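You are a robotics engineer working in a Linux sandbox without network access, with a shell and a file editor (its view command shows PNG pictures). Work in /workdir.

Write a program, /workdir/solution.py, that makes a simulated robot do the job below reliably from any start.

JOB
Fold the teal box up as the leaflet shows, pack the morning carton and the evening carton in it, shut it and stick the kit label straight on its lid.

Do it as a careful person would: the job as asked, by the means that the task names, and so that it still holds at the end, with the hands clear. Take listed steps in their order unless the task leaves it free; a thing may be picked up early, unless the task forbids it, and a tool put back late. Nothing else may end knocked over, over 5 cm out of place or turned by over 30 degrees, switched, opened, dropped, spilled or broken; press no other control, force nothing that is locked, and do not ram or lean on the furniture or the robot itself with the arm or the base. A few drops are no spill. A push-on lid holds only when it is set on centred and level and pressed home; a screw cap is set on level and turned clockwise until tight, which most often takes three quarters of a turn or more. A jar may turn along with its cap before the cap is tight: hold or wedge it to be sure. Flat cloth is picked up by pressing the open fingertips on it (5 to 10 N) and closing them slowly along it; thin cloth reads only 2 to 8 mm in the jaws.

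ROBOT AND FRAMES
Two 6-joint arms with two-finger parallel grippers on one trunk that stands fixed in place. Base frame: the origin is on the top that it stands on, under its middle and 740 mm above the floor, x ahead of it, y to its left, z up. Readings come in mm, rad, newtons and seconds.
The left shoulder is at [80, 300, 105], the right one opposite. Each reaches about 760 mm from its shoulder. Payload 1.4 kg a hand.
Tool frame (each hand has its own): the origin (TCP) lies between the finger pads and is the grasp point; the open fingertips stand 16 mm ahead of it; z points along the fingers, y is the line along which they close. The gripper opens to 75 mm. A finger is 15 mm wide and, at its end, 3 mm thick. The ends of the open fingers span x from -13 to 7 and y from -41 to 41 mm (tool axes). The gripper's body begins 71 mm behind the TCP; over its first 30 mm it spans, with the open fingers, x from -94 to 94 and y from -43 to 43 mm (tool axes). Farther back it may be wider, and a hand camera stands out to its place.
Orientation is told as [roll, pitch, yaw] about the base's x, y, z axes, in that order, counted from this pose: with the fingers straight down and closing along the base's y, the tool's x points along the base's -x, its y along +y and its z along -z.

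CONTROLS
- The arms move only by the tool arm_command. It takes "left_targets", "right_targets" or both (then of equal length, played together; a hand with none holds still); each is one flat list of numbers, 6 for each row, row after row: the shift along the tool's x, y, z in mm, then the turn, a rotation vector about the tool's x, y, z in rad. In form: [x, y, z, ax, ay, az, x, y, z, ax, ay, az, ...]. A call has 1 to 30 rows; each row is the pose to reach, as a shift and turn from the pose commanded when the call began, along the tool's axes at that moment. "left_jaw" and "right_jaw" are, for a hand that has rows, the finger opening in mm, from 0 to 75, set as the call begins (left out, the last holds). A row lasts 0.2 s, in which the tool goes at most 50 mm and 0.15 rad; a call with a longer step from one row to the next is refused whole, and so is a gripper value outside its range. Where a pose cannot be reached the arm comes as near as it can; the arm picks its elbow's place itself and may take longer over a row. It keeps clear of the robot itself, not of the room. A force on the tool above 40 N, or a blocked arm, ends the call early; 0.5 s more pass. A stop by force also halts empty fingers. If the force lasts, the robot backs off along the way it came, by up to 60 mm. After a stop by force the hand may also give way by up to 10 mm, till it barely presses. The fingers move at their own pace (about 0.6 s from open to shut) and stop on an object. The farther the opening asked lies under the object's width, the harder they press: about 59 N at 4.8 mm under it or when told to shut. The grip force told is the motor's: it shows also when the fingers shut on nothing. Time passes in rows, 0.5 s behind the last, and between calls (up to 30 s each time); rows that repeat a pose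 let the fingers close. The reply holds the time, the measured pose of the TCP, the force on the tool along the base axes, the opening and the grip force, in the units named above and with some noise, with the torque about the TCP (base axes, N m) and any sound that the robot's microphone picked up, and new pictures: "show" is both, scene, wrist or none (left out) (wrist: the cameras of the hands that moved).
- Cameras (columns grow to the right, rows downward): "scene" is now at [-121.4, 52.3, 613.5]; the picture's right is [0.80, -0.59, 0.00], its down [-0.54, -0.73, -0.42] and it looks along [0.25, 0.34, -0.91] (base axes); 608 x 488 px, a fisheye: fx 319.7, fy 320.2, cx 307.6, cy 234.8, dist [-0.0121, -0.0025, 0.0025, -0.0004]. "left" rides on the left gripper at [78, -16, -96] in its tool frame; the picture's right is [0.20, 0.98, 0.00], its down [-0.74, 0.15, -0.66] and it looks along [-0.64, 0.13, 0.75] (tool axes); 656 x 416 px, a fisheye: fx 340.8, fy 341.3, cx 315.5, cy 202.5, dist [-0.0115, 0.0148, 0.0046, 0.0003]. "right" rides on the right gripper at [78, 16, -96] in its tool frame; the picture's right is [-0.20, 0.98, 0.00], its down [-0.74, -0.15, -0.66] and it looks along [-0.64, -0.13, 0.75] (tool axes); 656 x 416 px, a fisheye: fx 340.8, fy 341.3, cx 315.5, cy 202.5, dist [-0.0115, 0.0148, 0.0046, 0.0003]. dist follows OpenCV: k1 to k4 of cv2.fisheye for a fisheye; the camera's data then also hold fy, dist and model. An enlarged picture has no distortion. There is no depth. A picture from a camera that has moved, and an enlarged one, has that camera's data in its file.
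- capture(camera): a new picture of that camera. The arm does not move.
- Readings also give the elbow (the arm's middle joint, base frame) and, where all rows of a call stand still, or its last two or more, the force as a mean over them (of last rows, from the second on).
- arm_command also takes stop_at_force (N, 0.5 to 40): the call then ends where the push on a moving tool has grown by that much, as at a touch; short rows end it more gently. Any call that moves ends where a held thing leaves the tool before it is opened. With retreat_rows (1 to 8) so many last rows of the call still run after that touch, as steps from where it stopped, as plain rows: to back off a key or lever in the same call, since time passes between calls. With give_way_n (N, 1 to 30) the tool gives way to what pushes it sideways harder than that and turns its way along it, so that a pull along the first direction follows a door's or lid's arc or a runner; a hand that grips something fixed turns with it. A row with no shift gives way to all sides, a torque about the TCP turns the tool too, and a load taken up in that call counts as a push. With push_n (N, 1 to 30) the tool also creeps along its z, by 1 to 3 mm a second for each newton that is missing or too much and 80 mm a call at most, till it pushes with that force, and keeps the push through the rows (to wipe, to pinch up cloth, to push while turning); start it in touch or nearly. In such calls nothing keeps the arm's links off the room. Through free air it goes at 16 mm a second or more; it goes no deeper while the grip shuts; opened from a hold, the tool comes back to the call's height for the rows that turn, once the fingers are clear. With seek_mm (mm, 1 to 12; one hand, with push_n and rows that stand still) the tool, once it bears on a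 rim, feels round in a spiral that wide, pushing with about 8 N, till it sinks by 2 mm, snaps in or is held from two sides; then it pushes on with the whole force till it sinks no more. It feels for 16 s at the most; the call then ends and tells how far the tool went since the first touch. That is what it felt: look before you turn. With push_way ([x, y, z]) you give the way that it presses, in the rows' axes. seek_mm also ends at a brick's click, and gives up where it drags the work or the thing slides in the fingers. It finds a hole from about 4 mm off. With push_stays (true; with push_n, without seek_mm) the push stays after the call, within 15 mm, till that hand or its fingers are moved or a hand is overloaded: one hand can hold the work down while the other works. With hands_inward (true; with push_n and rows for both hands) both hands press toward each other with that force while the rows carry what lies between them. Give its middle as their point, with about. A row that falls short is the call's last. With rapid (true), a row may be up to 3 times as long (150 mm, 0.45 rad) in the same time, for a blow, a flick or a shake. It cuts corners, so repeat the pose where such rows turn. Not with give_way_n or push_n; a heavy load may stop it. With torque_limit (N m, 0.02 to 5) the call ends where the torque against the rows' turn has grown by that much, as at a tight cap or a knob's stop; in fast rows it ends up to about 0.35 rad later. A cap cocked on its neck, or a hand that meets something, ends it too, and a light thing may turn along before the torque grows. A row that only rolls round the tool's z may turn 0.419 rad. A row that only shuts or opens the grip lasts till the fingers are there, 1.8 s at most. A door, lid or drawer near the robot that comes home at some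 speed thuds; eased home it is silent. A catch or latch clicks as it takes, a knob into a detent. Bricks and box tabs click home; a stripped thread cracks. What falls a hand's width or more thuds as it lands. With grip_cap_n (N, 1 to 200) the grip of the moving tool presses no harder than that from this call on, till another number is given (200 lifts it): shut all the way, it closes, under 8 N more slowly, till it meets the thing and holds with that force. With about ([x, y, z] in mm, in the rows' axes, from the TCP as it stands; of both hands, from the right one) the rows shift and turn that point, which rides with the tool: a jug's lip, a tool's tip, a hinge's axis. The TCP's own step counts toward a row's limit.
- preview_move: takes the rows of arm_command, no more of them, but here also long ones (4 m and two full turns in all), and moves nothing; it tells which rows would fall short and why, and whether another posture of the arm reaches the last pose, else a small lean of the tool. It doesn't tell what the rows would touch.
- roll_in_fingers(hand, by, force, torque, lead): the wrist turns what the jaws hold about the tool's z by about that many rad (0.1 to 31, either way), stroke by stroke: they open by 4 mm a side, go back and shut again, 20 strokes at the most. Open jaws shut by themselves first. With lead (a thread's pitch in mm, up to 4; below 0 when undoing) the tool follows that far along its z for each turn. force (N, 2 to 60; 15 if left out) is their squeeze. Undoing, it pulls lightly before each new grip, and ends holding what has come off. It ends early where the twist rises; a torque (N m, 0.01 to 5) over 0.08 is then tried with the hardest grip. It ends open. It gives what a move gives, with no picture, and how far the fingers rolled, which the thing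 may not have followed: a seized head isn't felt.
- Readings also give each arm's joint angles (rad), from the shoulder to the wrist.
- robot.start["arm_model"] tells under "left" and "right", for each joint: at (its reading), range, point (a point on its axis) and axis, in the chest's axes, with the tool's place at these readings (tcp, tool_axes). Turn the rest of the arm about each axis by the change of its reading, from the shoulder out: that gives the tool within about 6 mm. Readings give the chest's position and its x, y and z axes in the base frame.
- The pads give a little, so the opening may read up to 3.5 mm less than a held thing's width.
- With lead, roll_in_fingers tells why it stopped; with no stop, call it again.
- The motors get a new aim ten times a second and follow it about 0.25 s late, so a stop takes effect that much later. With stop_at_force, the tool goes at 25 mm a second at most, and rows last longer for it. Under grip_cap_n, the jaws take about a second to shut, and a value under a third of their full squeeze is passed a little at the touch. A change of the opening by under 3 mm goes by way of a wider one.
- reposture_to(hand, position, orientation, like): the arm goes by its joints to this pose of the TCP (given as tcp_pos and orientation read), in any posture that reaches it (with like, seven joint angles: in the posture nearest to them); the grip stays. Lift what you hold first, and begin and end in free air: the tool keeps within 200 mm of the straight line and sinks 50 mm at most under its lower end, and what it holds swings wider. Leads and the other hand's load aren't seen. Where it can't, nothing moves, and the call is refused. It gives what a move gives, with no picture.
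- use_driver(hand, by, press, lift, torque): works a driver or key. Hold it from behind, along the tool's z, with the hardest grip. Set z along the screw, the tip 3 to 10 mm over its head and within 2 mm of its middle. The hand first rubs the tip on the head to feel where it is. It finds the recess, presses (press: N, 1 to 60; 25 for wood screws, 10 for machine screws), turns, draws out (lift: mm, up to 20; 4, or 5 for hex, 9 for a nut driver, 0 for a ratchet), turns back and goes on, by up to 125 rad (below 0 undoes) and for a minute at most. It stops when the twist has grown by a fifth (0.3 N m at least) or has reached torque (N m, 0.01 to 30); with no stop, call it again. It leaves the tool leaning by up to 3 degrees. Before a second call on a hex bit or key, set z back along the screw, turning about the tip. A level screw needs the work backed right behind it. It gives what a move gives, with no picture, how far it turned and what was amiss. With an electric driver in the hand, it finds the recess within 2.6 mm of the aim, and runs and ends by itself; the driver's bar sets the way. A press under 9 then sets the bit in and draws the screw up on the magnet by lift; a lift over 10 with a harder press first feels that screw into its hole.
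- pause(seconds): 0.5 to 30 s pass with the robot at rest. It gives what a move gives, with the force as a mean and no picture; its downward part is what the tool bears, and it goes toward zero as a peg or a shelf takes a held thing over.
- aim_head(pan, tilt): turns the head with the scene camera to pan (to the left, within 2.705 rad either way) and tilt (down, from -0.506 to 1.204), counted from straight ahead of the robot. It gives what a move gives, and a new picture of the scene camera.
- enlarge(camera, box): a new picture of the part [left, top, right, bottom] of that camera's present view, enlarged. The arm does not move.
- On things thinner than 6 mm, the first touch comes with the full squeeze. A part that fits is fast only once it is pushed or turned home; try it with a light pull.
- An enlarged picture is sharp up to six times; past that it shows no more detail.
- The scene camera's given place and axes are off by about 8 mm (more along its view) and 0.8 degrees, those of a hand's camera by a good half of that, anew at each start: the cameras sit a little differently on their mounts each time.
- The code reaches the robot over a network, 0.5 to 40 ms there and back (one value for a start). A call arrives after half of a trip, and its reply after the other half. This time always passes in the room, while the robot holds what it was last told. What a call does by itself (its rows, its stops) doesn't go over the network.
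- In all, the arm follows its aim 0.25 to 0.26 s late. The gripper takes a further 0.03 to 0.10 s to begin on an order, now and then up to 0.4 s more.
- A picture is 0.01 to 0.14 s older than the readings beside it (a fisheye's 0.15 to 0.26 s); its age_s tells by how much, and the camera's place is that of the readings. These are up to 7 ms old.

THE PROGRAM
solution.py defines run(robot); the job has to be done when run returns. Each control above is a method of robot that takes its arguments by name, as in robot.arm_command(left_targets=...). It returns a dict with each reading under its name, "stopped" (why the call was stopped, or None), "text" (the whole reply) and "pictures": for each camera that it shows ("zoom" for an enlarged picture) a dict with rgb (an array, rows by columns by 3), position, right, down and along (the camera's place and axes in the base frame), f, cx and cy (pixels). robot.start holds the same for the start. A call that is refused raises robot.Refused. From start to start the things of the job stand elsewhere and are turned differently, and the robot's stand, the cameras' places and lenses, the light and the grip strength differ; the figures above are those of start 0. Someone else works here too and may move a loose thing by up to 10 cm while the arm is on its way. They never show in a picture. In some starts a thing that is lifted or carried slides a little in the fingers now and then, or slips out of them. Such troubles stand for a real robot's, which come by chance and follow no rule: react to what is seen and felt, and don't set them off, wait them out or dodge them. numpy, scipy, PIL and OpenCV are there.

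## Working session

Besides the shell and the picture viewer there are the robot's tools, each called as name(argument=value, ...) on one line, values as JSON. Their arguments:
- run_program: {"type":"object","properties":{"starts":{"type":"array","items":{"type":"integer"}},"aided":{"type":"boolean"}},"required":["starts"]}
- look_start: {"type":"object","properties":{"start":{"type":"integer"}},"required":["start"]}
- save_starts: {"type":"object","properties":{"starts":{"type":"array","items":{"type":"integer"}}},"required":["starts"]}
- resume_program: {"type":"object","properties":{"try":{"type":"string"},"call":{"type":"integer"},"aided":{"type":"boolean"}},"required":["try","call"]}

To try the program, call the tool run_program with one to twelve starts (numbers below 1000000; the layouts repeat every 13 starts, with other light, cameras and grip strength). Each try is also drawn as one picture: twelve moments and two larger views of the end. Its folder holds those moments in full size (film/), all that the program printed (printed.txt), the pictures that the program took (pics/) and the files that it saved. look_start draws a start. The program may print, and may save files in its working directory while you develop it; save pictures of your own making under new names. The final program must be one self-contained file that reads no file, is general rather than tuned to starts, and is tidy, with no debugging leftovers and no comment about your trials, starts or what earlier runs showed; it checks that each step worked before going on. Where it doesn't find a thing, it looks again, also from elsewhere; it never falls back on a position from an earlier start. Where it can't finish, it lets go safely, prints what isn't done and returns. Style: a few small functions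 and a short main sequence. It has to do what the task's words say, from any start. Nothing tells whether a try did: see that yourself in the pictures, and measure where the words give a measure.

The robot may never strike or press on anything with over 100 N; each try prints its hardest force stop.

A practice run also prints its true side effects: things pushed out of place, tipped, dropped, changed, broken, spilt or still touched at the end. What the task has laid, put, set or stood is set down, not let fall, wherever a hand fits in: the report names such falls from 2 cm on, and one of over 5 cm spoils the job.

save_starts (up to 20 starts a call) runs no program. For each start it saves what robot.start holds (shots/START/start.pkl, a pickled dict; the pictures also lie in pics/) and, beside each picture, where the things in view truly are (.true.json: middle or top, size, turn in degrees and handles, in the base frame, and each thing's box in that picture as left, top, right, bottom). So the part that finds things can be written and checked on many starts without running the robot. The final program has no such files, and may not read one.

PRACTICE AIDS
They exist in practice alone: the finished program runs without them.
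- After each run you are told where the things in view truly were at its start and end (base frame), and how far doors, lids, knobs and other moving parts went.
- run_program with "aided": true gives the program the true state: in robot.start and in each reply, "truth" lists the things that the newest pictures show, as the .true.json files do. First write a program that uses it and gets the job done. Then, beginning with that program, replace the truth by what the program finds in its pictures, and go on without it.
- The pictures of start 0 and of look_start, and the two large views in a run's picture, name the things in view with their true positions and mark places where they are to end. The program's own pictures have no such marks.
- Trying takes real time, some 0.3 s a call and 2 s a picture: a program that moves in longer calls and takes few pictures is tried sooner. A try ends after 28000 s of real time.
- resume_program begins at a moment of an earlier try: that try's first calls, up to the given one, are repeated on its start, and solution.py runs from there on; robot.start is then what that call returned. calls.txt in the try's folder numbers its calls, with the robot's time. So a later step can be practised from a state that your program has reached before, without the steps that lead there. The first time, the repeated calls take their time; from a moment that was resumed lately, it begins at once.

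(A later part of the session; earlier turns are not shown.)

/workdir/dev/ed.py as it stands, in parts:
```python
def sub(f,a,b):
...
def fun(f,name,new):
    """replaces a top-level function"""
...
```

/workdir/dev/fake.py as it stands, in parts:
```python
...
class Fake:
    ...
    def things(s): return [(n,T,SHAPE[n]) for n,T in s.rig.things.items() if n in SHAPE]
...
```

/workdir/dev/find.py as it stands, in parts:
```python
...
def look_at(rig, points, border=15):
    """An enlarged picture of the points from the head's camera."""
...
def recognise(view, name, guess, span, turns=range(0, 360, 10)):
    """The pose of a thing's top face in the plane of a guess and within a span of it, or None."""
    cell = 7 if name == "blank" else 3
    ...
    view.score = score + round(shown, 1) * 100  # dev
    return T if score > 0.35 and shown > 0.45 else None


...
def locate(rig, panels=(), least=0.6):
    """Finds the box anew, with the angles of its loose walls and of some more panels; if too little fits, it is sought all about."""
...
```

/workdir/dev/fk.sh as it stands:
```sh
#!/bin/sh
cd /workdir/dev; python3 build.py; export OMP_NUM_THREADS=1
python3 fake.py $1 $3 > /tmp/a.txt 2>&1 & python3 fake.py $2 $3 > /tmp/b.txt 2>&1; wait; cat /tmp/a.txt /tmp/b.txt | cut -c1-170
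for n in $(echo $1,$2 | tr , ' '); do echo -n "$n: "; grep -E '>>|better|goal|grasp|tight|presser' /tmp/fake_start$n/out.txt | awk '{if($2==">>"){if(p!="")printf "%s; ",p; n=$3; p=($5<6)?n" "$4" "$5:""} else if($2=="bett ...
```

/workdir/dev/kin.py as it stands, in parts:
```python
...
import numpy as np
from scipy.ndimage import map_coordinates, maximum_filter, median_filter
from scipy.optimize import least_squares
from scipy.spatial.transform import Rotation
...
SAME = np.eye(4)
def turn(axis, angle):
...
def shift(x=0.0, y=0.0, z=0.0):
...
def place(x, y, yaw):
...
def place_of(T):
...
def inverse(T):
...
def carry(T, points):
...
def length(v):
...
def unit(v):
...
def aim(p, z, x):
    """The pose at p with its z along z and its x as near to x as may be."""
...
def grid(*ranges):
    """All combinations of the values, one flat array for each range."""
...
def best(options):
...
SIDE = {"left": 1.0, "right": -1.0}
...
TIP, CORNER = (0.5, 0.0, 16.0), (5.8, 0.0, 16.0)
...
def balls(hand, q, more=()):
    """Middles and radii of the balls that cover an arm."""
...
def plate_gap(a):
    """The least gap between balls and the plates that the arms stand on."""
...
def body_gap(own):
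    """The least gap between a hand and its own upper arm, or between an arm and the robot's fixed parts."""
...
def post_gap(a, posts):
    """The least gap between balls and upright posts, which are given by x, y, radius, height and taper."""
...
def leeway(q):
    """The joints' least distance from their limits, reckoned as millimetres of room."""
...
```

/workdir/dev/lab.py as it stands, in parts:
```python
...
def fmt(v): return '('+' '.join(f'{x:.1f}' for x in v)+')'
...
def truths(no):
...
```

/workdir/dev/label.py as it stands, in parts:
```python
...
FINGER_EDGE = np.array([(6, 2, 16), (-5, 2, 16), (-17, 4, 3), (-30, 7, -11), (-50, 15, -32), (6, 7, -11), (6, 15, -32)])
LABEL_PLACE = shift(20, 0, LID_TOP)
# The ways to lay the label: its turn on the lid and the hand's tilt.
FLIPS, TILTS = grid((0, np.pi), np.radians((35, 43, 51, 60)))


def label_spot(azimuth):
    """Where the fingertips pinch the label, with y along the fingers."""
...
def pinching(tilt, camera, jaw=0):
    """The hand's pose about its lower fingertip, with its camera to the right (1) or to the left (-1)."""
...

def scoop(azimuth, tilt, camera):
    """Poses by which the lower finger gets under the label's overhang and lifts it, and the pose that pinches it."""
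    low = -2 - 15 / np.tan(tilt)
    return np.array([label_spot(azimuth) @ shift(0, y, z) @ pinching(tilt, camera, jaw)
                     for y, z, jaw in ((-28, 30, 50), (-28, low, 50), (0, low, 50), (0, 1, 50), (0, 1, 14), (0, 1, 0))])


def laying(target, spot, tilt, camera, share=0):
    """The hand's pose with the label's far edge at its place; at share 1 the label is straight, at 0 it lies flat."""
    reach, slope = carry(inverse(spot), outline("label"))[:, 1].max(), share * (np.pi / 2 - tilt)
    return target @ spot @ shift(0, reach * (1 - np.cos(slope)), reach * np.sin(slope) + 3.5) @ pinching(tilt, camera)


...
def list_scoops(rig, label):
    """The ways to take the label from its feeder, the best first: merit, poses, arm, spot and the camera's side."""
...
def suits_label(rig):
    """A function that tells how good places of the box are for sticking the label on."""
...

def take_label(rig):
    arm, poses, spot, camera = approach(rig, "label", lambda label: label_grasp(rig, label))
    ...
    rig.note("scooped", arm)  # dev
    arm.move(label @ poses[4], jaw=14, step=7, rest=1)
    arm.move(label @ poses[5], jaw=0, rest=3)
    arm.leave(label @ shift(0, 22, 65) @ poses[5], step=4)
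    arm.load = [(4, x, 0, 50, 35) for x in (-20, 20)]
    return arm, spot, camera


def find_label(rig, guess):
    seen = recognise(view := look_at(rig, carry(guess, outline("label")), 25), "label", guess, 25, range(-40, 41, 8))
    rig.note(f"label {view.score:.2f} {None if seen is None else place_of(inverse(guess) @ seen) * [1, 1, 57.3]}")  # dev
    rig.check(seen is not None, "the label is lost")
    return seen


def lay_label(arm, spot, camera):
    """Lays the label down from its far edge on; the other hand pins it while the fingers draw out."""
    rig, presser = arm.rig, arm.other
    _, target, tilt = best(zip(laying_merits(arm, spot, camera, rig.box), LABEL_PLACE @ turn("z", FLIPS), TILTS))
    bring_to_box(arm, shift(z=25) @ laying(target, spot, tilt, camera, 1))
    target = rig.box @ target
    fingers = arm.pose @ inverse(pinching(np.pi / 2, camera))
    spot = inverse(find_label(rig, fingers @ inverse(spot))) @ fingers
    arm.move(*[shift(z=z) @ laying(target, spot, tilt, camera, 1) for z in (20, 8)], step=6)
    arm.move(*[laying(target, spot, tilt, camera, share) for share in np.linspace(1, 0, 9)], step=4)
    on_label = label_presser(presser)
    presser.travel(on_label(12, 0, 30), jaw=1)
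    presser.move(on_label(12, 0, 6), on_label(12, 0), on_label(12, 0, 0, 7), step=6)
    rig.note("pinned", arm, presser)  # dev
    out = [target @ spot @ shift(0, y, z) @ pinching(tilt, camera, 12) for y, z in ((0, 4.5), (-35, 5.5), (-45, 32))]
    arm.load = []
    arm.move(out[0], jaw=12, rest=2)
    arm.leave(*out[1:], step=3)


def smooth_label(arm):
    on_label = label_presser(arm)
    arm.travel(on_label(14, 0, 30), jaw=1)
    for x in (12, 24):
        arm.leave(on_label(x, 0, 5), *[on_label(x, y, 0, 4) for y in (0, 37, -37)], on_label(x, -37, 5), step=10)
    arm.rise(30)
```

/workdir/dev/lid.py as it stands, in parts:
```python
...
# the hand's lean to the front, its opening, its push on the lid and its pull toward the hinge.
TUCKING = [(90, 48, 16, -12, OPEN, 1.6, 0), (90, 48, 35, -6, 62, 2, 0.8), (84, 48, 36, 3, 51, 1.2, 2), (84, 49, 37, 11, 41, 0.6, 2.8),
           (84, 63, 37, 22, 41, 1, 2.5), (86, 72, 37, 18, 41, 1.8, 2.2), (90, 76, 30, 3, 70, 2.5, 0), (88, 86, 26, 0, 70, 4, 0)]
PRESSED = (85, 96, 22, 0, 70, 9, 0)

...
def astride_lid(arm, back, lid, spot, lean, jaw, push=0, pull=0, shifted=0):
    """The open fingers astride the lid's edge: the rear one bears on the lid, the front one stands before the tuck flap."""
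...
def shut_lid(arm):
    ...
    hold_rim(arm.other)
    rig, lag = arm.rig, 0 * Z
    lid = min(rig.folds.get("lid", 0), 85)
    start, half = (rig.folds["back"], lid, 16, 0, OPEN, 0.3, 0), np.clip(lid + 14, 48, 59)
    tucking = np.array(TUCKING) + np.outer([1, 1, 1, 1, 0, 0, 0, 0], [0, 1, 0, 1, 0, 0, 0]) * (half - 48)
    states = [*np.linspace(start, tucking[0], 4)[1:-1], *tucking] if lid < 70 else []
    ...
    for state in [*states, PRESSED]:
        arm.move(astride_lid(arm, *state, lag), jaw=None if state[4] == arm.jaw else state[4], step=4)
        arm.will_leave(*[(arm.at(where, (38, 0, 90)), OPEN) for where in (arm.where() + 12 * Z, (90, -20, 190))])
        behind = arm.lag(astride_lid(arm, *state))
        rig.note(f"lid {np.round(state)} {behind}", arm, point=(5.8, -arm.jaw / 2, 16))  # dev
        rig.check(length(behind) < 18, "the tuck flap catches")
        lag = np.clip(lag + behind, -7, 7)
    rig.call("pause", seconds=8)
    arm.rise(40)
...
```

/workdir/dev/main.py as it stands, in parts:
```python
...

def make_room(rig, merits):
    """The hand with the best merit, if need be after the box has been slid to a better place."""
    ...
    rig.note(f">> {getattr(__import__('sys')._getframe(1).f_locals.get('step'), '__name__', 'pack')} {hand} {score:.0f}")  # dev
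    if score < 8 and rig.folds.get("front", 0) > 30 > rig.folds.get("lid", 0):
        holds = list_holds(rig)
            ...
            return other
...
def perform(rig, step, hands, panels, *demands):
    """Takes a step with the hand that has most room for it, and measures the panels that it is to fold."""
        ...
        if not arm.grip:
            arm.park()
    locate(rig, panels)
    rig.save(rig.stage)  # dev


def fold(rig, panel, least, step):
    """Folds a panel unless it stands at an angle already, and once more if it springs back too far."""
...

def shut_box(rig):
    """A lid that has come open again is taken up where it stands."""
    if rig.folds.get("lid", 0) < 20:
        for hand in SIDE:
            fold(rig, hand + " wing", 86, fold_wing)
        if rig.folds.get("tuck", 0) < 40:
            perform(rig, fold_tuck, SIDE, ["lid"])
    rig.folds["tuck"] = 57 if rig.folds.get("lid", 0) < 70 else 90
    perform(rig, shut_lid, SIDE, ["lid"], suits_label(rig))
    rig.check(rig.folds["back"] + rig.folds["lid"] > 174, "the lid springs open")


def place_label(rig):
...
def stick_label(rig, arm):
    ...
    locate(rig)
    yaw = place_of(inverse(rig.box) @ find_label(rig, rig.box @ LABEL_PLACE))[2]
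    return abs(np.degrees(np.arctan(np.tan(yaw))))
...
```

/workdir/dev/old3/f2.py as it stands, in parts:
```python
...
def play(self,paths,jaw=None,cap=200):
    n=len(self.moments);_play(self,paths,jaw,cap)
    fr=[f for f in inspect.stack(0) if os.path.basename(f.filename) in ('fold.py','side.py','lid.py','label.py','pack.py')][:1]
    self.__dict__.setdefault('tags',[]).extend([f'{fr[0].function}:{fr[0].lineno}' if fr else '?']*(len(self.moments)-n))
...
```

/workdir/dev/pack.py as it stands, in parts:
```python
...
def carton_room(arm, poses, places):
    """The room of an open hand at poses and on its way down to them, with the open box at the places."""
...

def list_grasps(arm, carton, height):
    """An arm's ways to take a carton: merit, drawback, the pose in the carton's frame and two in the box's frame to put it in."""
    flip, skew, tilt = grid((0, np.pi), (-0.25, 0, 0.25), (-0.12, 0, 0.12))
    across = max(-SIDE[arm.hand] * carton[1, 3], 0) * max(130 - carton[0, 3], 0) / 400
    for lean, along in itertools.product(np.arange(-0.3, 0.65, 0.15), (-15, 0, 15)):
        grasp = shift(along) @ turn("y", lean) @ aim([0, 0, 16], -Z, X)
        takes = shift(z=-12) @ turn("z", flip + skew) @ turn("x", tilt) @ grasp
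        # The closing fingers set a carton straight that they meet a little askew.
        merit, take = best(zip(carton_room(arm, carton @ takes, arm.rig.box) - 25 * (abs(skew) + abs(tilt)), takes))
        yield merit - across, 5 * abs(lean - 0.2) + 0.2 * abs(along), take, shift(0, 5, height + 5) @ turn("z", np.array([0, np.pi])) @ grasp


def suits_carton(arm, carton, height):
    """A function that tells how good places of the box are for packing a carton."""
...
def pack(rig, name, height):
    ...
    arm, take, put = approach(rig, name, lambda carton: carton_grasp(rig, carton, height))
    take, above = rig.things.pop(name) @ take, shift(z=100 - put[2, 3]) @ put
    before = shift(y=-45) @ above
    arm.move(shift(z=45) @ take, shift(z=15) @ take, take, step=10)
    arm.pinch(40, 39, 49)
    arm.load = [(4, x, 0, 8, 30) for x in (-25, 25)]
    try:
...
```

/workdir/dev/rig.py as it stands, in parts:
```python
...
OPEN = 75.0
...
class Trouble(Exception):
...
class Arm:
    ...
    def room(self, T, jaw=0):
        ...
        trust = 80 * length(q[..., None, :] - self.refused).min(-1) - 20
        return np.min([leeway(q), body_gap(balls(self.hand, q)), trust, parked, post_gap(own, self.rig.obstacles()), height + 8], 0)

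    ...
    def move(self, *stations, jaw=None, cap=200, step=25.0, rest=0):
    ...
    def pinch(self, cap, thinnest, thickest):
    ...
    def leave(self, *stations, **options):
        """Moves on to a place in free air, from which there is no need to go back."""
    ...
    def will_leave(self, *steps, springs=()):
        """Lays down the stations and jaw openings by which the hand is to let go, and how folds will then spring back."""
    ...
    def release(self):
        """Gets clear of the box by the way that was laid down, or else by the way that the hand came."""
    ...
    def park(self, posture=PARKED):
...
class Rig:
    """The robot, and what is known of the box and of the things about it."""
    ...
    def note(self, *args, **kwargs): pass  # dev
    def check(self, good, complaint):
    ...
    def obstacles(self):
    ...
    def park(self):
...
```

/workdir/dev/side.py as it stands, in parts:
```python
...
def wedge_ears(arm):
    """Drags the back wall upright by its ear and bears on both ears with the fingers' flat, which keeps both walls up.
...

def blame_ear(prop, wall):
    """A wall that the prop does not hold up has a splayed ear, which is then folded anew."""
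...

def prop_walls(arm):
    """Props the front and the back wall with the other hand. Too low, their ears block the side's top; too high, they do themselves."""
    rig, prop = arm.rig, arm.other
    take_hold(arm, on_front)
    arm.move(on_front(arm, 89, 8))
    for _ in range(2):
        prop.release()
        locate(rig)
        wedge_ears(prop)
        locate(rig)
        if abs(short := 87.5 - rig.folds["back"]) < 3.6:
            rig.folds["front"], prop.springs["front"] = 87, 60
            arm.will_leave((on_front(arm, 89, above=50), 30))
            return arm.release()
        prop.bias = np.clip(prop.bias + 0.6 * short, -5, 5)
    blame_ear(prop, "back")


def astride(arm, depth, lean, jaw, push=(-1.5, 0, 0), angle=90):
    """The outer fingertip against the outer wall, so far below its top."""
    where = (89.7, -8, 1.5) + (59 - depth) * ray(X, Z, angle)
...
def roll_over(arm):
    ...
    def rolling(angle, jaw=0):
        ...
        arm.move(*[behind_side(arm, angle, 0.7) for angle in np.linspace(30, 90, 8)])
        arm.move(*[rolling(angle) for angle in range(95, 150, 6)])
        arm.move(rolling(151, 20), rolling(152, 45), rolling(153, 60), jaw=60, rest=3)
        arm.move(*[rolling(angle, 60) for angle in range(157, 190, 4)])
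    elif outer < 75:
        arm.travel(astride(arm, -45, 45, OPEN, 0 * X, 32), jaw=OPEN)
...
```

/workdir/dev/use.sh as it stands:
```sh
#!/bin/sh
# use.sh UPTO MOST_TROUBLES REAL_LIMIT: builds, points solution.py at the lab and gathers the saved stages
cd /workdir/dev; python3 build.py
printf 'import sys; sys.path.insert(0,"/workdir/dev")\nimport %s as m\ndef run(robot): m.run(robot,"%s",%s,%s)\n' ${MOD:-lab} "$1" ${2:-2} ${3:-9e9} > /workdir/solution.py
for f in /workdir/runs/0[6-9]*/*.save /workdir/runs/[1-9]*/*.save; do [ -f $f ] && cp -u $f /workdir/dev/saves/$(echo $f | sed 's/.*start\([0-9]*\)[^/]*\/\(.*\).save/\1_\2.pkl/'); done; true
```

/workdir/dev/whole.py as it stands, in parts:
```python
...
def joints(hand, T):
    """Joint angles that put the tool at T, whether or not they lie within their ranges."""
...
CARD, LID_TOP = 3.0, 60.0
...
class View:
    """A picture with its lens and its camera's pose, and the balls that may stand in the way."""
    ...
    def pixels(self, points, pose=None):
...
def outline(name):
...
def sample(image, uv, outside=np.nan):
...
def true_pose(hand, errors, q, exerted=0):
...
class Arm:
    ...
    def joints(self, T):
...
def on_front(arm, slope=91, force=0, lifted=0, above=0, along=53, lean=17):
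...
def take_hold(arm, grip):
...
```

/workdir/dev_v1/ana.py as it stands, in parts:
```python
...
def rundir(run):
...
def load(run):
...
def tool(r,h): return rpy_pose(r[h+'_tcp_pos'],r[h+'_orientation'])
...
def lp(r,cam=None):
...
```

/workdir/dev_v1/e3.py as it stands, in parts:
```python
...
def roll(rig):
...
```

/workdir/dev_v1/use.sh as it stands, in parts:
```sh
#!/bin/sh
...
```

```bash
cd /workdir/dev; cat > e_.py <<'E'
from ed import *
# 1
sub('side.py','''        arm.move(*[rolling(angle) for angle in range(95, 150, 6)])
        arm.move(rolling(151, 20), rolling(152, 45), rolling(153, 60), jaw=60, rest=3)
        arm.move(*[rolling(angle, 60) for angle in range(157, 190, 4)])
''','''        arm.move(*[rolling(angle) for angle in range(95, 150, 6)], rolling(150, 18))
        # The fingers are quicker than the arm, so they open by steps, with the arm a step ahead.
        for jaw in (25, 50, OPEN):
            arm.move(rolling(150 + jaw / 25, min(jaw + 18, OPEN)), jaw=jaw, rest=1)
        arm.move(*[rolling(angle, OPEN) for angle in range(157, 190, 4)])
        arm.rig.note("over", arm)  # dev
''')
# 2
fun('side.py','prop_walls','''def prop_walls(arm):
    """Props the front and the back wall with the other hand. Too low, their ears block the side's top; too high, they do themselves."""
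    rig, prop = arm.rig, arm.other
    take_hold(arm, on_front)
    arm.move(on_front(arm, 89, 8))
    prop.release()
    locate(rig)
    wedge_ears(prop)
    rig.folds["front"], prop.springs["front"] = 87, 60
    arm.will_leave((on_front(arm, 89, above=50), 30))
    arm.park()
    locate(rig, ["front"])
    short, bias = 87.5 - rig.folds["back"], prop.bias
    prop.bias = np.clip(bias + 0.6 * short, -5, 5)
    # A wall that the prop does not hold up has a splayed ear, which is then folded anew.
    for wall, splayed in (("front", rig.folds["front"] < 81), ("back", short > 4 and bias > 2)):
        if splayed:
            rig.folds[f"{prop.hand} {wall} ear"] = 70
    rig.check(rig.folds["front"] >= 81 and abs(short) <= 4, "the front and the back wall do not stand upright")
''')
fun('side.py','blame_ear','')
sub('side.py','''    arm.park()
    locate(arm.rig, ["front"])
    if arm.rig.folds["front"] < 81:
        blame_ear(arm.other, "front")
''','')
# 3
sub('lid.py','''TUCKING = [(90, 48, 16, -12, OPEN, 1.6, 0), (90, 48, 35, -6, 62, 2, 0.8), (84, 48, 36, 3, 51, 1.2, 2), (84, 49, 37, 11, 41, 0.6, 2.8),
           (84, 63, 37, 22, 41, 1, 2.5), (86, 72, 37, 18, 41, 1.8, 2.2), (90, 76, 30, 3, 70, 2.5, 0), (88, 86, 26, 0, 70, 4, 0)]
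PRESSED = (85, 96, 22, 0, 70, 9, 0)''','''TUCKING = [(90, 48, 16, -12, OPEN, 2.5, 0), (90, 48, 33, -6, 62, 2.8, 0), (90, 48, 33, 3, 51, 2.8, 0.5), (89, 50, 33, 11, 44, 2.8, 0.5),
           (88, 63, 33, 20, 44, 3.3, 0.5), (88, 75, 33, 16, 44, 3.5, 0.5), (90, 78, 35, 3, 60, 3.5, 0), (88, 86, 36, 0, 60, 4, 0)]
PRESSED = (87, 95, 36, 0, 60, 9, 0)''')
sub('lid.py','''    rig, lag = arm.rig, 0 * Z
    lid = min(rig.folds.get("lid", 0), 85)
    start, half = (rig.folds["back"], lid, 16, 0, OPEN, 0.3, 0), np.clip(lid + 14, 48, 59)''','''    rig, lid = arm.rig, min(arm.rig.folds.get("lid", 0), 85)
    start, half = (rig.folds["back"], lid, 16, 0, OPEN, 1, 0), np.clip(lid + 10, 48, 57)''')
sub('lid.py','''[0, 1, 0, 1, 0, 0, 0]) * (half - 48)''','''[0, 1, 0, 1, 0, -0.2, 0]) * (half - 48)''')
sub('lid.py','''        arm.move(astride_lid(arm, *state, lag), jaw''','''        arm.move(astride_lid(arm, *state), jaw''')
sub('lid.py','''        behind = arm.lag(astride_lid(arm, *state))
        rig.note(f"lid {np.round(state)} {behind}", arm, point=(5.8, -arm.jaw / 2, 16))  # dev
        rig.check(length(behind) < 18, "the tuck flap catches")
        lag = np.clip(lag + behind, -7, 7)
''','''        rig.note(f"lid {np.round(state).astype(int)[1:5]}", arm, point=(5.8, -arm.jaw / 2, 16))  # dev
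''')
sub('main.py','''    if score < 8 and rig.folds.get("front", 0) > 30 > rig.folds.get("lid", 0):''','''    if score < 8 and rig.folds.get("front", 0) > 30 and not is_closing(rig):''')
sub('main.py','''def make_room(rig''','''def is_closing(rig):
    """Whether the lid hangs over the walls, so that they can no longer be gripped."""
    return rig.folds.get("lid", 0) > 12 and rig.folds.get("tuck", 0) > 0


def make_room(rig''')
fun('main.py','shut_box','''def shut_box(rig):
    """A lid that has come open again is taken up where it stands."""
    if not is_closing(rig):
        for hand in SIDE:
            fold(rig, hand + " wing", 86, fold_wing)
        if rig.folds.get("tuck", 0) < 40:
            perform(rig, fold_tuck, SIDE, ["lid"])
    perform(rig, shut_lid, SIDE, ["lid"], suits_label(rig))
    if rig.folds["back"] + rig.folds["lid"] < 174:
        rig.folds["tuck"] = 60
        raise Trouble("the lid springs open")
''')
# 4
sub('rig.py','''        return np.min([leeway(q), body_gap(balls(self.hand, q)), trust, parked, post_gap(own, self.rig.obstacles()), height + 8], 0)''',
'''        told = balls(self.hand, q, [(4, 0, s * jaw / 2, 14, 8) for s in (1, -1)])
        itself = np.min([body_gap(told), plate_gap(told[..., -2:, :]), trust, parked], 0)
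        return np.min([leeway(q), itself, post_gap(own, self.rig.obstacles()), height + 8], 0)''')
fun('pack.py','list_grasps','''def list_grasps(arm, carton, height):
    """An arm's ways to take a carton: merit, drawback, the pose in the carton's frame and two in the box's frame to put it in."""
    flip, skew, tilt, aside = grid((0, np.pi), (-0.25, 0, 0.25), (-0.12, 0, 0.12), (-8, 0, 8))
    across = max(-SIDE[arm.hand] * carton[1, 3], 0) * max(130 - carton[0, 3], 0) / 400
    # The closing fingers set a carton straight that they meet a little askew.
    askew = 25 * (abs(skew) + abs(tilt)) + 0.4 * abs(aside)
    for lean, along in itertools.product(np.arange(-0.3, 0.65, 0.15), (-28, -14, 0, 14, 28)):
        grasp = turn("y", lean) @ aim([0, 0, 16], -Z, X)
        takes = turn("z", flip) @ shift(along, aside, -12) @ turn("z", skew) @ turn("x", tilt) @ grasp
        merit, take = best(zip(carton_room(arm, carton @ takes, arm.rig.box) - askew, takes))
        puts = shift(0, 5, height + 5) @ turn("z", np.array([0, np.pi])) @ shift(along / 2) @ grasp
        yield merit - across, 5 * abs(lean - 0.2) + 20 * max(-lean, 0) + 0.2 * abs(along), take, puts
''')
sub('pack.py','''    take, above = rig.things.pop(name) @ take, shift(z=100 - put[2, 3]) @ put
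''','''    load = [(4, *carry(inverse(take), (x, 0, -8)) * [1, 0, 1], 30) for x in (-25, 25)]
    take, above = rig.things.pop(name) @ take, shift(z=100 - put[2, 3]) @ put
''')
sub('pack.py','''    arm.pinch(40, 39, 49)
    arm.load = [(4, x, 0, 8, 30) for x in (-25, 25)]''','''    arm.pinch(40, 39, 51)
    arm.load = load''')
# 5
sub('find.py','score > 0.35 and shown > 0.45','score > 0.22 and shown > 0.45')
# 6
sub('kin.py','import map_coordinates','import grey_closing, map_coordinates')
sub('kin.py','import least_squares','import least_squares, minimize')
fun('label.py','scoop','''def scoop(azimuth, tilt, camera):
    """Poses by which the lower finger gets under the label's overhang, and those by which it lifts the label as the fingers close."""
    low, spot = -2 - 15 / np.tan(tilt), label_spot(azimuth)
    under = [spot @ shift(0, y, z) @ pinching(tilt, camera, 50) for y, z in ((-28, 30), (-28, low), (0, low), (0, 1))]
    return np.array(under + [laying(SAME, spot, tilt, camera, *step) for step in CLOSING])
''')
sub('label.py','''LABEL_PLACE = shift(20, 0, LID_TOP)
''','''LABEL_PLACE = shift(20, 0, LID_TOP)
# The label is too stiff to be pinched across its slope: it is raised by shares of the fingers' slope as their opening shrinks.
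CLOSING = [(0.2, 40), (0.4, 30), (0.6, 21), (0.8, 13), (0.8, 6), (0.8, 0)]
''')
sub('label.py','camera, share=0):','camera, share=0, jaw=0):')
sub('label.py','+ 3.5) @ pinching(tilt, camera)','+ 3.5) @ pinching(tilt, camera, jaw)')
sub('label.py','''    arm.move(label @ poses[4], jaw=14, step=7, rest=1)
    arm.move(label @ poses[5], jaw=0, rest=3)
    arm.leave(label @ shift(0, 22, 65) @ poses[5], step=4)
''','''    for pose, (_, jaw) in zip(label @ poses[4:], CLOSING):
        arm.move(pose, jaw=jaw, step=4, rest=1)
        rig.note(f"closing {fmt_label(rig, label)}", arm)  # dev
    arm.leave(arm.goal, label @ shift(0, 8, 50) @ poses[-1], step=4)
    rig.note(f"taken {fmt_label(rig, label)}", arm)  # dev
''')
sub('label.py','''def take_label(rig):''','''def fmt_label(rig, label):  # dev
    return [(t["centre"], t["yaw"], t.get("tilt")) for t in rig.state.get("truth", []) if t["name"] == "kit label"]  # dev
  # dev
  # dev
def take_label(rig):''')
fun('label.py','find_label','''def find_label(rig, guess):
    seen = recognise(view := look_at(rig, carry(guess, outline("label")), 25), "label", guess, 25, range(-40, 41, 8))
    rig.note(f"label {view.score:.2f} {None if seen is None else place_of(inverse(guess) @ seen) * [1, 1, 57.3]}")  # dev
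    rig.check(seen is not None, "the label is lost")
    return view, seen


def fit_held_label(fingers, view, rough):
    """The label's pose about the fingertips, by the edges that it shows as it hangs from them in an arc."""
    corners, scale = outline("label")[:4], view.lens["f"] / length((fingers - view.pose)[:3, 3])
    rim = np.linspace(corners, np.roll(corners, 1, 0), 14)[1:-1].reshape(-1, 3)
    outward = np.sign(rim) * np.isclose(np.abs(rim), corners.max(0))
    paper = grey_closing(np.minimum(view.red, view.green), int(4 * scale)) / 255

    def held(v):
        return inverse(fingers) @ rough @ place(*v[:3] * [8, 8, 0.2])

    def hanging(v, points):
        flat, way = carry(held(v), points), unit((turn("z", 0.3 * v[3]) @ held(v))[:3, 3])
        reach = (flat @ way).clip(0)[:, None]
        slope = 0.04 * v[4] + 0.0015 * (1 + v[5]) * reach
        return view.pixels(carry(fingers, flat + reach * ((np.cos(slope) - 1) * way - np.sin(slope) * Z)))

    def misfit(v):
        inside, outside = (sample(soft, hanging(v, rim + side * blur * outward), 0) for side in (-1, 1))
        return 0.03 * v @ v + (outside - inside).sum()

    v = np.zeros(6)
    for blur in (5, 2.5, 1):
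        soft = cv2.GaussianBlur(paper, (0, 0), blur * scale)
        v = minimize(misfit, v, method="Powell", options={"xtol": 1e-2, "ftol": 1e-4}).x
    return held(v)
''')
sub('label.py','''    spot = inverse(find_label(rig, fingers @ inverse(spot))) @ fingers
''','''    planned = spot  # dev
    spot = inverse(fit_held_label(fingers, *find_label(rig, fingers @ inverse(spot))))
    rig.note(f"held {place_of(planned @ inverse(spot)) * [1, 1, 57.3]} tilt {np.degrees(tilt):.0f}")  # dev
''')
sub('label.py','''    rig.note("pinned", arm, presser)''','''    rig.note(f"pinned {fmt_label(rig, 0)}", arm, presser)''')
sub('main.py','find_label(rig, rig.box @ LABEL_PLACE))[2]','find_label(rig, rig.box @ LABEL_PLACE)[1])[2]')
E
python3 e_.py; grep -n "\.lag(" *.py | grep -v "whole\|final\|e_.py"; grep -n "def shift" -A4 kin.py; cat build.py; cat > m_.py <<'E'
from lab import *
class R: pass
for no in range(13):
    s=pickle.load(open(f'/workdir/shots/{no}/start.pkl','rb'));R.start=s
    rig=Rig(R);rig.box,th=truths(no)
    o=list_scoops(rig,th['label'])
    print(no,[(round(m),a.hand[0],round(place_of(sp)[2]*57.3),round(np.degrees(np.arccos(-p[0,2,2]))),c) for m,p,a,sp,c in o[:4]])
    rig.box=place(300,150*np.sign(th['label'][1,3]),-1.57);rig.folds={'back':90};o=[]
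    for n in ('morning','evening'):
        c=th.pop(n);rig.things=th
        m,d,t,h=best((m-d,d,t,a.hand) for a in rig.arms.values() for m,d,t,p in list_grasps(a,c,3));o.append(f'{n} {h} {m:.0f} {d:.0f} {fmt(carry(t,TIP))}')
    print('   ',*o)
E
python3 build.py; python3 m_.py
```

```text
fold.py:22:        behind = arm.lag(at(part[-1], 0))
24:def shift(x=0.0, y=0.0, z=0.0):
25-    T = np.zeros((*np.broadcast(x, y, z).shape, 4, 4)) + SAME
26-    T[..., 0, 3], T[..., 1, 3], T[..., 2, 3] = x, y, z
27-    return T
28-
"""build.py: joins the modules into dev/whole.py (with dev lines) and dev/final.py (without)"""
import re
MODS='kin box see cal rig find plan lay fold side pack lid label main'.split()
def build(dev):
    tops,parts=[],[]
    for m in MODS:
        L=[]
        for l in open(f'/workdir/dev/{m}.py').read().split('\n'):
            if re.match(r'from \w+ import \*',l) or (l.endswith('# dev') and not dev): continue
            if re.match(r'(import|from) ',l): tops.append(l.replace('  # top',''))
            else: L.append(l)
        parts.append('\n'.join(L).strip('\n'))
    key=lambda l:(l.startswith('from'),l)
    std=sorted((l for l in set(tops) if not re.search('cv2|numpy|scipy',l)),key=key);ext=sorted(set(tops)-set(std),key=key)
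    head='"""Folds the teal box up, packs the two cartons in it, shuts it and sticks the kit label on its lid."""\n'
    s=head+'\n'.join(std)+'\n\n'+'\n'.join(ext)+'\n\n'+'\n\n\n'.join(parts)+'\n'
    return re.sub(r'\n\n\n+(?=    )','\n\n',s)
open('/workdir/dev/whole.py','w').write(build(True));open('/workdir/dev/final.py','w').write(build(False))
0 [(43, 'l', 0, 65, -1), (41, 'l', -40, 60, -1), (39, 'l', -50, 55, -1), (39, 'l', 10, 55, -1)]
    morning right 25 0 (-0.5 0.0 -12.1) evening right 22 3 (-13.5 0.0 -12.1)
1 [(46, 'r', -90, 75, -1), (46, 'r', -80, 75, -1), (46, 'r', -70, 75, -1), (46, 'r', -60, 75, -1)]
    morning right 25 0 (0.5 0.0 -12.1) evening right 25 0 (0.5 0.0 -12.1)
2 [(46, 'r', -90, 75, -1), (46, 'r', -80, 75, -1), (46, 'r', -70, 75, -1), (41, 'l', 90, 60, 1)]
    morning right 21 4 (13.5 -0.0 -12.0) evening right 25 0 (0.5 0.0 -12.1)
3 [(39, 'l', -60, 55, -1), (37, 'l', -70, 50, -1), (36, 'l', -50, 45, -1), (34, 'l', -90, 40, -1)]
    morning right 25 0 (0.5 0.0 -12.1) evening right 5 0 (0.5 8.0 -12.1)
4 [(41, 'r', -20, 60, -1), (41, 'r', -10, 60, -1), (39, 'r', 0, 55, -1), (39, 'r', 20, 55, -1)]
    morning left -2 6 (27.5 8.0 -12.1) evening left 25 0 (-0.5 0.0 -12.1)
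5 [(41, 'l', -80, 60, -1), (41, 'l', -70, 60, -1), (37, 'l', -90, 50, -1), (37, 'l', -60, 50, -1)]
    morning left 23 2 (0.4 0.0 -12.3) evening right -0 0 (0.5 0.0 -12.1)
6 [(37, 'r', -10, 50, -1), (37, 'r', 0, 50, -1), (37, 'r', 10, 50, -1), (37, 'r', 30, 50, -1)]
    morning left 25 0 (-0.5 0.0 -12.1) evening left -7 7 (-27.5 0.0 -12.0)
7 [(46, 'l', -90, 75, -1), (43, 'l', -80, 65, -1), (37, 'l', -70, 50, -1), (34, 'l', -60, 40, -1)]
    morning right 20 5 (0.5 0.0 -11.9) evening right 24 0 (-0.5 0.0 -12.1)
8 [(46, 'l', 90, 75, 1), (46, 'r', -90, 75, -1), (46, 'r', -80, 75, -1), (46, 'r', -70, 75, -1)]
    morning right 1 6 (-28.5 0.0 -12.1) evening right 25 0 (0.5 0.0 -12.1)
9 [(46, 'r', -90, 75, -1), (46, 'r', -80, 75, -1), (46, 'r', -70, 75, -1), (46, 'r', -60, 75, -1)]
    morning right 19 6 (-28.5 0.0 -12.1) evening right 25 0 (-0.5 0.0 -12.1)
10 [(36, 'l', 90, 45, 1), (32, 'l', 80, 35, 1), (18, 'l', 70, 30, 1), (-14, 'l', -90, 30, -1)]
    morning right 25 0 (0.5 0.0 -12.1) evening right 25 0 (0.5 0.0 -12.1)
11 [(39, 'r', 0, 55, -1), (37, 'r', -20, 50, -1), (37, 'r', -10, 50, -1), (36, 'r', -50, 45, -1)]
    morning left -1 1 (-0.5 -0.1 -12.0) evening left 25 0 (0.5 0.0 -12.1)
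12 [(43, 'l', -90, 65, -1), (39, 'l', -80, 55, -1), (34, 'l', -70, 40, -1), (30, 'l', -60, 30, -1)]
    morning right 25 0 (0.5 0.0 -12.1) evening right 19 6 (28.5 0.0 -12.1)
```

```bash
cd /workdir/dev; time sh fk.sh 3 6; sh use.sh "" 7 3300
```

```text
3 [280] taken []: LIMIT left J4 0.014
Traceback (most recent call last):
  File "/workdir/dev/fake.py", line 75, in <module>
    f=Fake(no);lab.run(f,*sys.argv[2:3],most=0)
               ~~~~~~~^^^^^^^^^^^^^^^^^^^^^^^^^
  File "/workdir/dev/lab.py", line 69, in run
    try: whole.run(robot);print('END',file=Lab.one.out,flush=True)
         ~~~~~~~~~^^^^^^^
  File "/workdir/dev/whole.py", line 2226, in run
    rig.check(persist(rig, stick_label, persist(rig, place_label)) < 6, "the label sticks askew")
                                        ~~~~~~~^^^^^^^^^^^^^^^^^^
  File "/workdir/dev/whole.py", line 2199, in persist
    return stage(rig, *arguments)
  File "/workdir/dev/whole.py", line 2166, in place_label
    lay_label(arm, spot, camera)
    ~~~~~~~~~^^^^^^^^^^^^^^^^^^^
  File "/workdir/dev/whole.py", line 1978, in lay_label
    spot = inverse(fit_held_label(fingers, *find_label(rig, fingers @ inverse(spot))))
                   ~~~~~~~~~~~~~~^^^^^^^^^^^^^^^^^^^^^^^^^^^^^^^^^^^^^^^^^^^^^^^^^^^^
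  File "/workdir/dev/whole.py", line 1945, in fit_held_label
    corners, scale = outline("label")[:4], view.lens["f"] / length((fingers - view.pose)[:3, 3])
                                           ^^^^^^^^^
AttributeError: type object 'V' has no attribute 'lens'
6 [219] put: LIMIT left J4 -0.035, Lcam/Lupper 3.3
6 [222] >> fold_wing left 6: LIMIT left J4 -0.035
6 [300] taken []: LIMIT right J4 0.00013
Traceback (most recent call last):
  File "/workdir/dev/fake.py", line 75, in <module>
    f=Fake(no);lab.run(f,*sys.argv[2:3],most=0)
               ~~~~~~~^^^^^^^^^^^^^^^^^^^^^^^^^
  File "/workdir/dev/lab.py", line 69, in run
    try: whole.run(robot);print('END',file=Lab.one.out,flush=True)
         ~~~~~~~~~^^^^^^^
  File "/workdir/dev/whole.py", line 2226, in run
    rig.check(persist(rig, stick_label, persist(rig, place_label)) < 6, "the label sticks askew")
                                        ~~~~~~~^^^^^^^^^^^^^^^^^^
  File "/workdir/dev/whole.py", line 2199, in persist
    return stage(rig, *arguments)
  File "/workdir/dev/whole.py", line 2166, in place_label
    lay_label(arm, spot, camera)
    ~~~~~~~~~^^^^^^^^^^^^^^^^^^^
  File "/workdir/dev/whole.py", line 1978, in lay_label
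    spot = inverse(fit_held_label(fingers, *find_label(rig, fingers @ inverse(spot))))
                   ~~~~~~~~~~~~~~^^^^^^^^^^^^^^^^^^^^^^^^^^^^^^^^^^^^^^^^^^^^^^^^^^^^
  File "/workdir/dev/whole.py", line 1945, in fit_held_label
    corners, scale = outline("label")[:4], view.lens["f"] / length((fingers - view.pose)[:3, 3])
                                           ^^^^^^^^^
AttributeError: type object 'V' has no attribute 'lens'
3: grasp 5 right; pack right 4; 
6: goal 5 [182.9; grasp -7 left; pack left -8; 
real	2m12.052s
user	4m12.680s
sys	0m2.995s
```

```bash
cd /workdir/dev; grep -n "whole\.[a-z_]* *=" fake.py | cut -c1-150; sed -i 's/^\(whole\.recognise *=\)/whole.fit_held_label=lambda f,v,r:inverse(f)@r\n\1/' fake.py; grep -c fit_held fake.py; python3 - <<'E'
from ana import *
from lab import *
for run,n,az in (('76_37',582,-30),('75_1',556,-90)):
    L=load(run);d=rundir(run)
    sv=pickle.load(open(sorted(glob.glob(d+'/*.save'),key=lambda f:float(f.split('/')[-1][:-5]))[-1],'rb'))
    r=[L[k] for k in range(n-4,n) if 'right_tcp_pos' in L[k]][-1]
    T=true_pose('right',sv['arms']['right']['errors'],joints('right',tool(r,'right')))
    view=View(lp(L[n]),sv['scene_error']);spot=label_spot(np.radians(az))
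    fingers=T@inverse(pinching(np.pi/2,-1));guess=fingers@inverse(spot)
    seen=recognise(view,'label',guess,25,range(-40,41,8))
    print(place_of(spot@fit_held_label(fingers,view,seen))*[1,1,57.3])
E
```

```text
0
[  5.3   7.4 -15.2]
[ 3.4 -2.3 -1.9]
```

run_program(starts=[51,52,53,54,55,56,57,58,59,60,61,62], aided=true)

```text
start 51: the program ran to its end; ended at 1829 s after 731 calls; force stops 0; side effects: none; picture: runs/078_start51/film.png
truly, at the start (base frame, mm): teal box middle [167.0, 159.0, 2.0], turned 84.0 degrees; morning carton middle [244.0, -248.0, 9.0], turned 177.0 degrees; teal box inside top [163.0, 159.0, 3.0], turned 84.0 degrees; evening carton middle [140.0, -160.0, 9.0], turned -37.0 degrees; kit label middle [170.0, 506.0, 75.0], turned 116.0 degrees; teal box right front ear middle [257.0, 258.0, 2.0], turned to -0.0 degrees (shut 90.0, open 0.0); teal box front wall middle [247.0, 151.0, 2.0], turned to 0.0 degrees (shut 90.0, open 0.0); teal box right wall top middle [182.0, 309.0, 2.0], turned to -0.0 degrees (shut 90.0, open 0.0); teal box right inner wall middle [185.0, 341.0, 2.0], turned to -0.0 degrees (shut 90.0, open 0.0); teal box right outer wall middle [179.0, 276.0, 2.0], turned to -0.0 degrees (shut 90.0, open 0.0); teal box left front ear middle [236.0, 44.0, 2.0], turned to -0.0 degrees (shut 90.0, open 0.0); teal box right back ear middle [99.0, 274.0, 2.0], turned to 0.0 degrees (shut 90.0, open 0.0); label feeder middle [134.0, 488.0, 38.0], turned 116.0 degrees; teal box back wall middle [86.0, 167.0, 2.0], turned to -0.0 degrees (shut 90.0, open 0.0); teal box left outer wall middle [155.0, 42.0, 2.0], turned to -0.0 degrees (shut 90.0, open 0.0); teal box left inner wall middle [149.0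, -23.0, 2.0], turned to -0.0 degrees (shut 90.0, open 0.0)
truly, at the end (base frame, mm): teal box middle [164.0, 48.0, 2.0], turned -87.0 degrees; kit label middle [175.0, 28.0, 92.0], turned -85.0 degrees; label feeder middle [134.0, 488.0, 38.0], turned 116.0 degrees; teal box left wall top middle [160.0, 133.0, 61.0], turned to 89.6 degrees (shut 90.0, open 0.0); teal box lid middle [174.0, 48.0, 89.0], turned to 53.4 degrees (shut 90.0, open 0.0); teal box back wall middle [215.0, 50.0, 31.0], turned to 91.3 degrees (shut 90.0, open 0.0); teal box right wall top middle [168.0, -38.0, 61.0], turned to 88.4 degrees (shut 90.0, open 0.0); teal box right lid wing middle [165.0, -27.0, 72.0], turned to 97.0 degrees (shut 90.0, open 0.0); teal box tuck flap middle [107.0, 45.0, 118.0], turned to 36.1 degrees (shut 90.0, open 0.0); teal box right outer wall middle [168.0, -41.0, 31.0], turned to 89.5 degrees (shut 90.0, open 0.0); teal box right inner wall middle [168.0, -34.0, 32.0], turned to 90.9 degrees (shut 90.0, open 0.0); teal box right front ear middle [136.0, -39.0, 32.0], turned to 89.4 degrees (shut 90.0, open 0.0); red tray middle [100.0, -690.0, 18.0], turned 90.0 degrees
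truly, parts that move: teal box right front ear turns from 90 (shut) to 0 (open) degrees: -0 at the start, -0 to 148 on the way, 89.4 at the end; teal box front wall turns from 90 (shut) to 0 (open) degrees: 0 at the start, -0.2 to 100.8 on the way, 83.4 at the end; teal box right wall top turns from 90 (shut) to 0 (open) degrees: -0 at the start, -0.1 to 93.9 on the way, 88.4 at the end; teal box right inner wall turns from 90 (shut) to 0 (open) degrees: -0 at the start, -0 to 98 on the way, 90.9 at the end; teal box right outer wall turns from 90 (shut) to 0 (open) degrees: -0 at the start, -0.6 to 90.4 on the way, 89.5 at the end; teal box left front ear turns from 90 (shut) to 0 (open) degrees: -0 at the start, -0 to 150.7 on the way, 89.4 at the end; teal box right back ear turns from 90 (shut) to 0 (open) degrees: 0 at the start, -1.3 to 151.5 on the way, 89.5 at the end; teal box back wall turns from 90 (shut) to 0 (open) degrees: -0 at the start, -1 to 92.8 on the way, 91.3 at the end

start 52: the program ran to its end; ended at 1600 s after 704 calls; force stops 0; side effects: none; picture: runs/078_start52/film.png
truly, at the start (base frame, mm): teal box middle [231.0, 252.0, 2.0], turned 76.0 degrees; morning carton middle [290.0, -126.0, 9.0], turned 3.0 degrees; teal box inside top [227.0, 253.0, 3.0], turned 76.0 degrees; evening carton middle [86.0, -130.0, 9.0], turned -33.0 degrees; kit label middle [52.0, 531.0, 75.0], turned 52.0 degrees; teal box right front ear middle [335.0, 337.0, 2.0], turned to -0.0 degrees (shut 90.0, open 0.0); teal box front wall middle [310.0, 233.0, 2.0], turned to 0.0 degrees (shut 90.0, open 0.0); teal box right outer wall middle [260.0, 367.0, 2.0], turned to -0.0 degrees (shut 90.0, open 0.0); teal box right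 wall top middle [268.0, 399.0, 2.0], turned to -0.0 degrees (shut 90.0, open 0.0); teal box right inner wall middle [276.0, 430.0, 2.0], turned to -0.0 degrees (shut 90.0, open 0.0); teal box left front ear middle [282.0, 129.0, 2.0], turned to -0.0 degrees (shut 90.0, open 0.0); teal box right back ear middle [180.0, 376.0, 2.0], turned to 0.0 degrees (shut 90.0, open 0.0); teal box back wall middle [153.0, 272.0, 2.0], turned to -0.0 degrees (shut 90.0, open 0.0); teal box left outer wall middle [203.0, 138.0, 2.0], turned to -0.0 degrees (shut 90.0, open 0.0); teal box left wall top middle [194.0, 106.0, 2.0], turned to -0.0 degrees (shut 90.0, open 0.0); teal box left back ear middle [128.0, 168.0, 2.0], turned to 0.0 degrees (shut 90.0, open 0.0)
truly, at the end (base frame, mm): teal box middle [339.0, 67.0, 2.0], turned -89.0 degrees; morning carton middle [341.0, 64.0, 12.0], turned 89.0 degrees; teal box inside top [343.0, 67.0, 3.0], turned -89.0 degrees; evening carton middle [341.0, 62.0, 29.0], turned -92.0 degrees; kit label middle [343.0, 44.0, 98.0], turned -86.0 degrees; teal box left wall top middle [338.0, 152.0, 61.0], turned to 90.9 degrees (shut 90.0, open 0.0); teal box left lid wing middle [342.0, 142.0, 69.0], turned to 94.8 degrees (shut 90.0, open 0.0); teal box left outer wall middle [338.0, 155.0, 31.0], turned to 89.5 degrees (shut 90.0, open 0.0); teal box left front ear middle [306.0, 151.0, 32.0], turned to 89.4 degrees (shut 90.0, open 0.0); teal box left back ear middle [370.0, 152.0, 32.0], turned to 89.4 degrees (shut 90.0, open 0.0); teal box left inner wall middle [338.0, 148.0, 32.0], turned to 88.4 degrees (shut 90.0, open 0.0); teal box tuck flap middle [292.0, 66.0, 130.0], turned to -5.3 degrees (shut 90.0, open 0.0); teal box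 lid middle [355.0, 67.0, 87.0], turned to 63.0 degrees (shut 90.0, open 0.0); teal box front wall middle [284.0, 66.0, 31.0], turned to 83.7 degrees (shut 90.0, open 0.0); teal box back wall middle [394.0, 67.0, 31.0], turned to 84.1 degrees (shut 90.0, open 0.0); red tray middle [150.0, -640.0, 18.0], turned 90.0 degrees
truly, parts that move: teal box right front ear turns from 90 (shut) to 0 (open) degrees: -0 at the start, -0 to 149.3 on the way, 89.4 at the end; teal box front wall turns from 90 (shut) to 0 (open) degrees: 0 at the start, -0.1 to 100.8 on the way, 83.7 at the end; teal box right outer wall turns from 90 (shut) to 0 (open) degrees: -0 at the start, -0.9 to 90.4 on the way, 89.5 at the end; teal box right wall top turns from 90 (shut) to 0 (open) degrees: -0 at the start, -2.8 to 99.5 on the way, 91.5 at the end; teal box right inner wall turns from 90 (shut) to 0 (open) degrees: -0 at the start, -3 to 95.6 on the way, 87.8 at the end; teal box left front ear turns from 90 (shut) to 0 (open) degrees: -0 at the start, -0 to 156.7 on the way, 89.4 at the end; teal box right back ear turns from 90 (shut) to 0 (open) degrees: 0 at the start, -1.6 to 148.5 on the way, 89.4 at the end; teal box back wall turns from 90 (shut) to 0 (open) degrees: -0 at the start, -0.2 to 90 on the way, 84.1 at the end

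start 53: the program ran to its end; ended at 1472 s after 613 calls; force stops 0; side effects: tk box on the floor; picture: runs/078_start53/film.png
truly, at the start (base frame, mm): teal box middle [199.0, -129.0, 2.0], turned 125.0 degrees; morning carton middle [187.0, -470.0, 9.0], turned 18.0 degrees; teal box inside top [196.0, -131.0, 3.0], turned 125.0 degrees; evening carton middle [65.0, -475.0, 9.0], turned 57.0 degrees; kit label middle [228.0, 170.0, 75.0], turned 94.0 degrees; teal box left inner wall middle [304.0, -279.0, 2.0], turned to -0.0 degrees (shut 90.0, open 0.0); teal box left wall top middle [285.0, -253.0, 2.0], turned to -0.0 degrees (shut 90.0, open 0.0); teal box left front ear middle [326.0, -171.0, 2.0], turned to -0.0 degrees (shut 90.0, open 0.0); teal box left outer wall middle [267.0, -226.0, 2.0], turned to -0.0 degrees (shut 90.0, open 0.0); teal box left back ear middle [195.0, -262.0, 2.0], turned to 0.0 degrees (shut 90.0, open 0.0); label feeder middle [188.0, 167.0, 38.0], turned 94.0 degrees; teal box front wall middle [266.0, -83.0, 2.0], turned to 0.0 degrees (shut 90.0, open 0.0); teal box left lid wing middle [124.0, -301.0, 2.0], turned to 0.0 degrees (shut 90.0, open 0.0); teal box back wall middle [133.0, -175.0, 2.0], turned to -0.0 degrees (shut 90.0, open 0.0); teal box lid middle [68.0, -220.0, 2.0], turned to -0.0 degrees (shut 90.0, open 0.0); teal box right front ear middle [203.0, 5.0, 2.0], turned to -0.0 degrees (shut 90.0, open 0.0)
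truly, at the end (base frame, mm): teal box middle [442.0, -224.0, -738.0], turned -83.0 degrees; morning carton middle [472.0, -249.0, -728.0], turned -83.0 degrees; label feeder middle [188.0, 167.0, 38.0], turned 94.0 degrees
truly, parts that move: teal box left inner wall turns from 90 (shut) to 0 (open) degrees: -0 at the start, -1.2 to 95.5 on the way, 88.8 at the end; teal box left wall top turns from 90 (shut) to 0 (open) degrees: -0 at the start, -1.2 to 99.5 on the way, 90.5 at the end; teal box left front ear turns from 90 (shut) to 0 (open) degrees: -0 at the start, -0 to 150.2 on the way, 89.4 at the end; teal box left outer wall turns from 90 (shut) to 0 (open) degrees: -0 at the start, -1.6 to 90.4 on the way, 89.5 at the end; teal box left back ear turns from 90 (shut) to 0 (open) degrees: 0 at the start, -1.2 to 149.8 on the way, 89.4 at the end; teal box front wall turns from 90 (shut) to 0 (open) degrees: 0 at the start, -0.1 to 100.6 on the way, 83.6 at the end; teal box left lid wing turns from 90 (shut) to 0 (open) degrees: 0 at the start, 0 to 166.1 on the way, 95.8 at the end; teal box back wall turns from 90 (shut) to 0 (open) degrees: -0 at the start, -0.2 to 93.6 on the way, 90.3 at the end
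Stopped: the box does not look as it should. Not done: sticking the label on.

start 54: the program ran to its end; ended at 1569 s after 683 calls; force stops 0; side effects: tk label is still touched; picture: runs/078_start54/film.png
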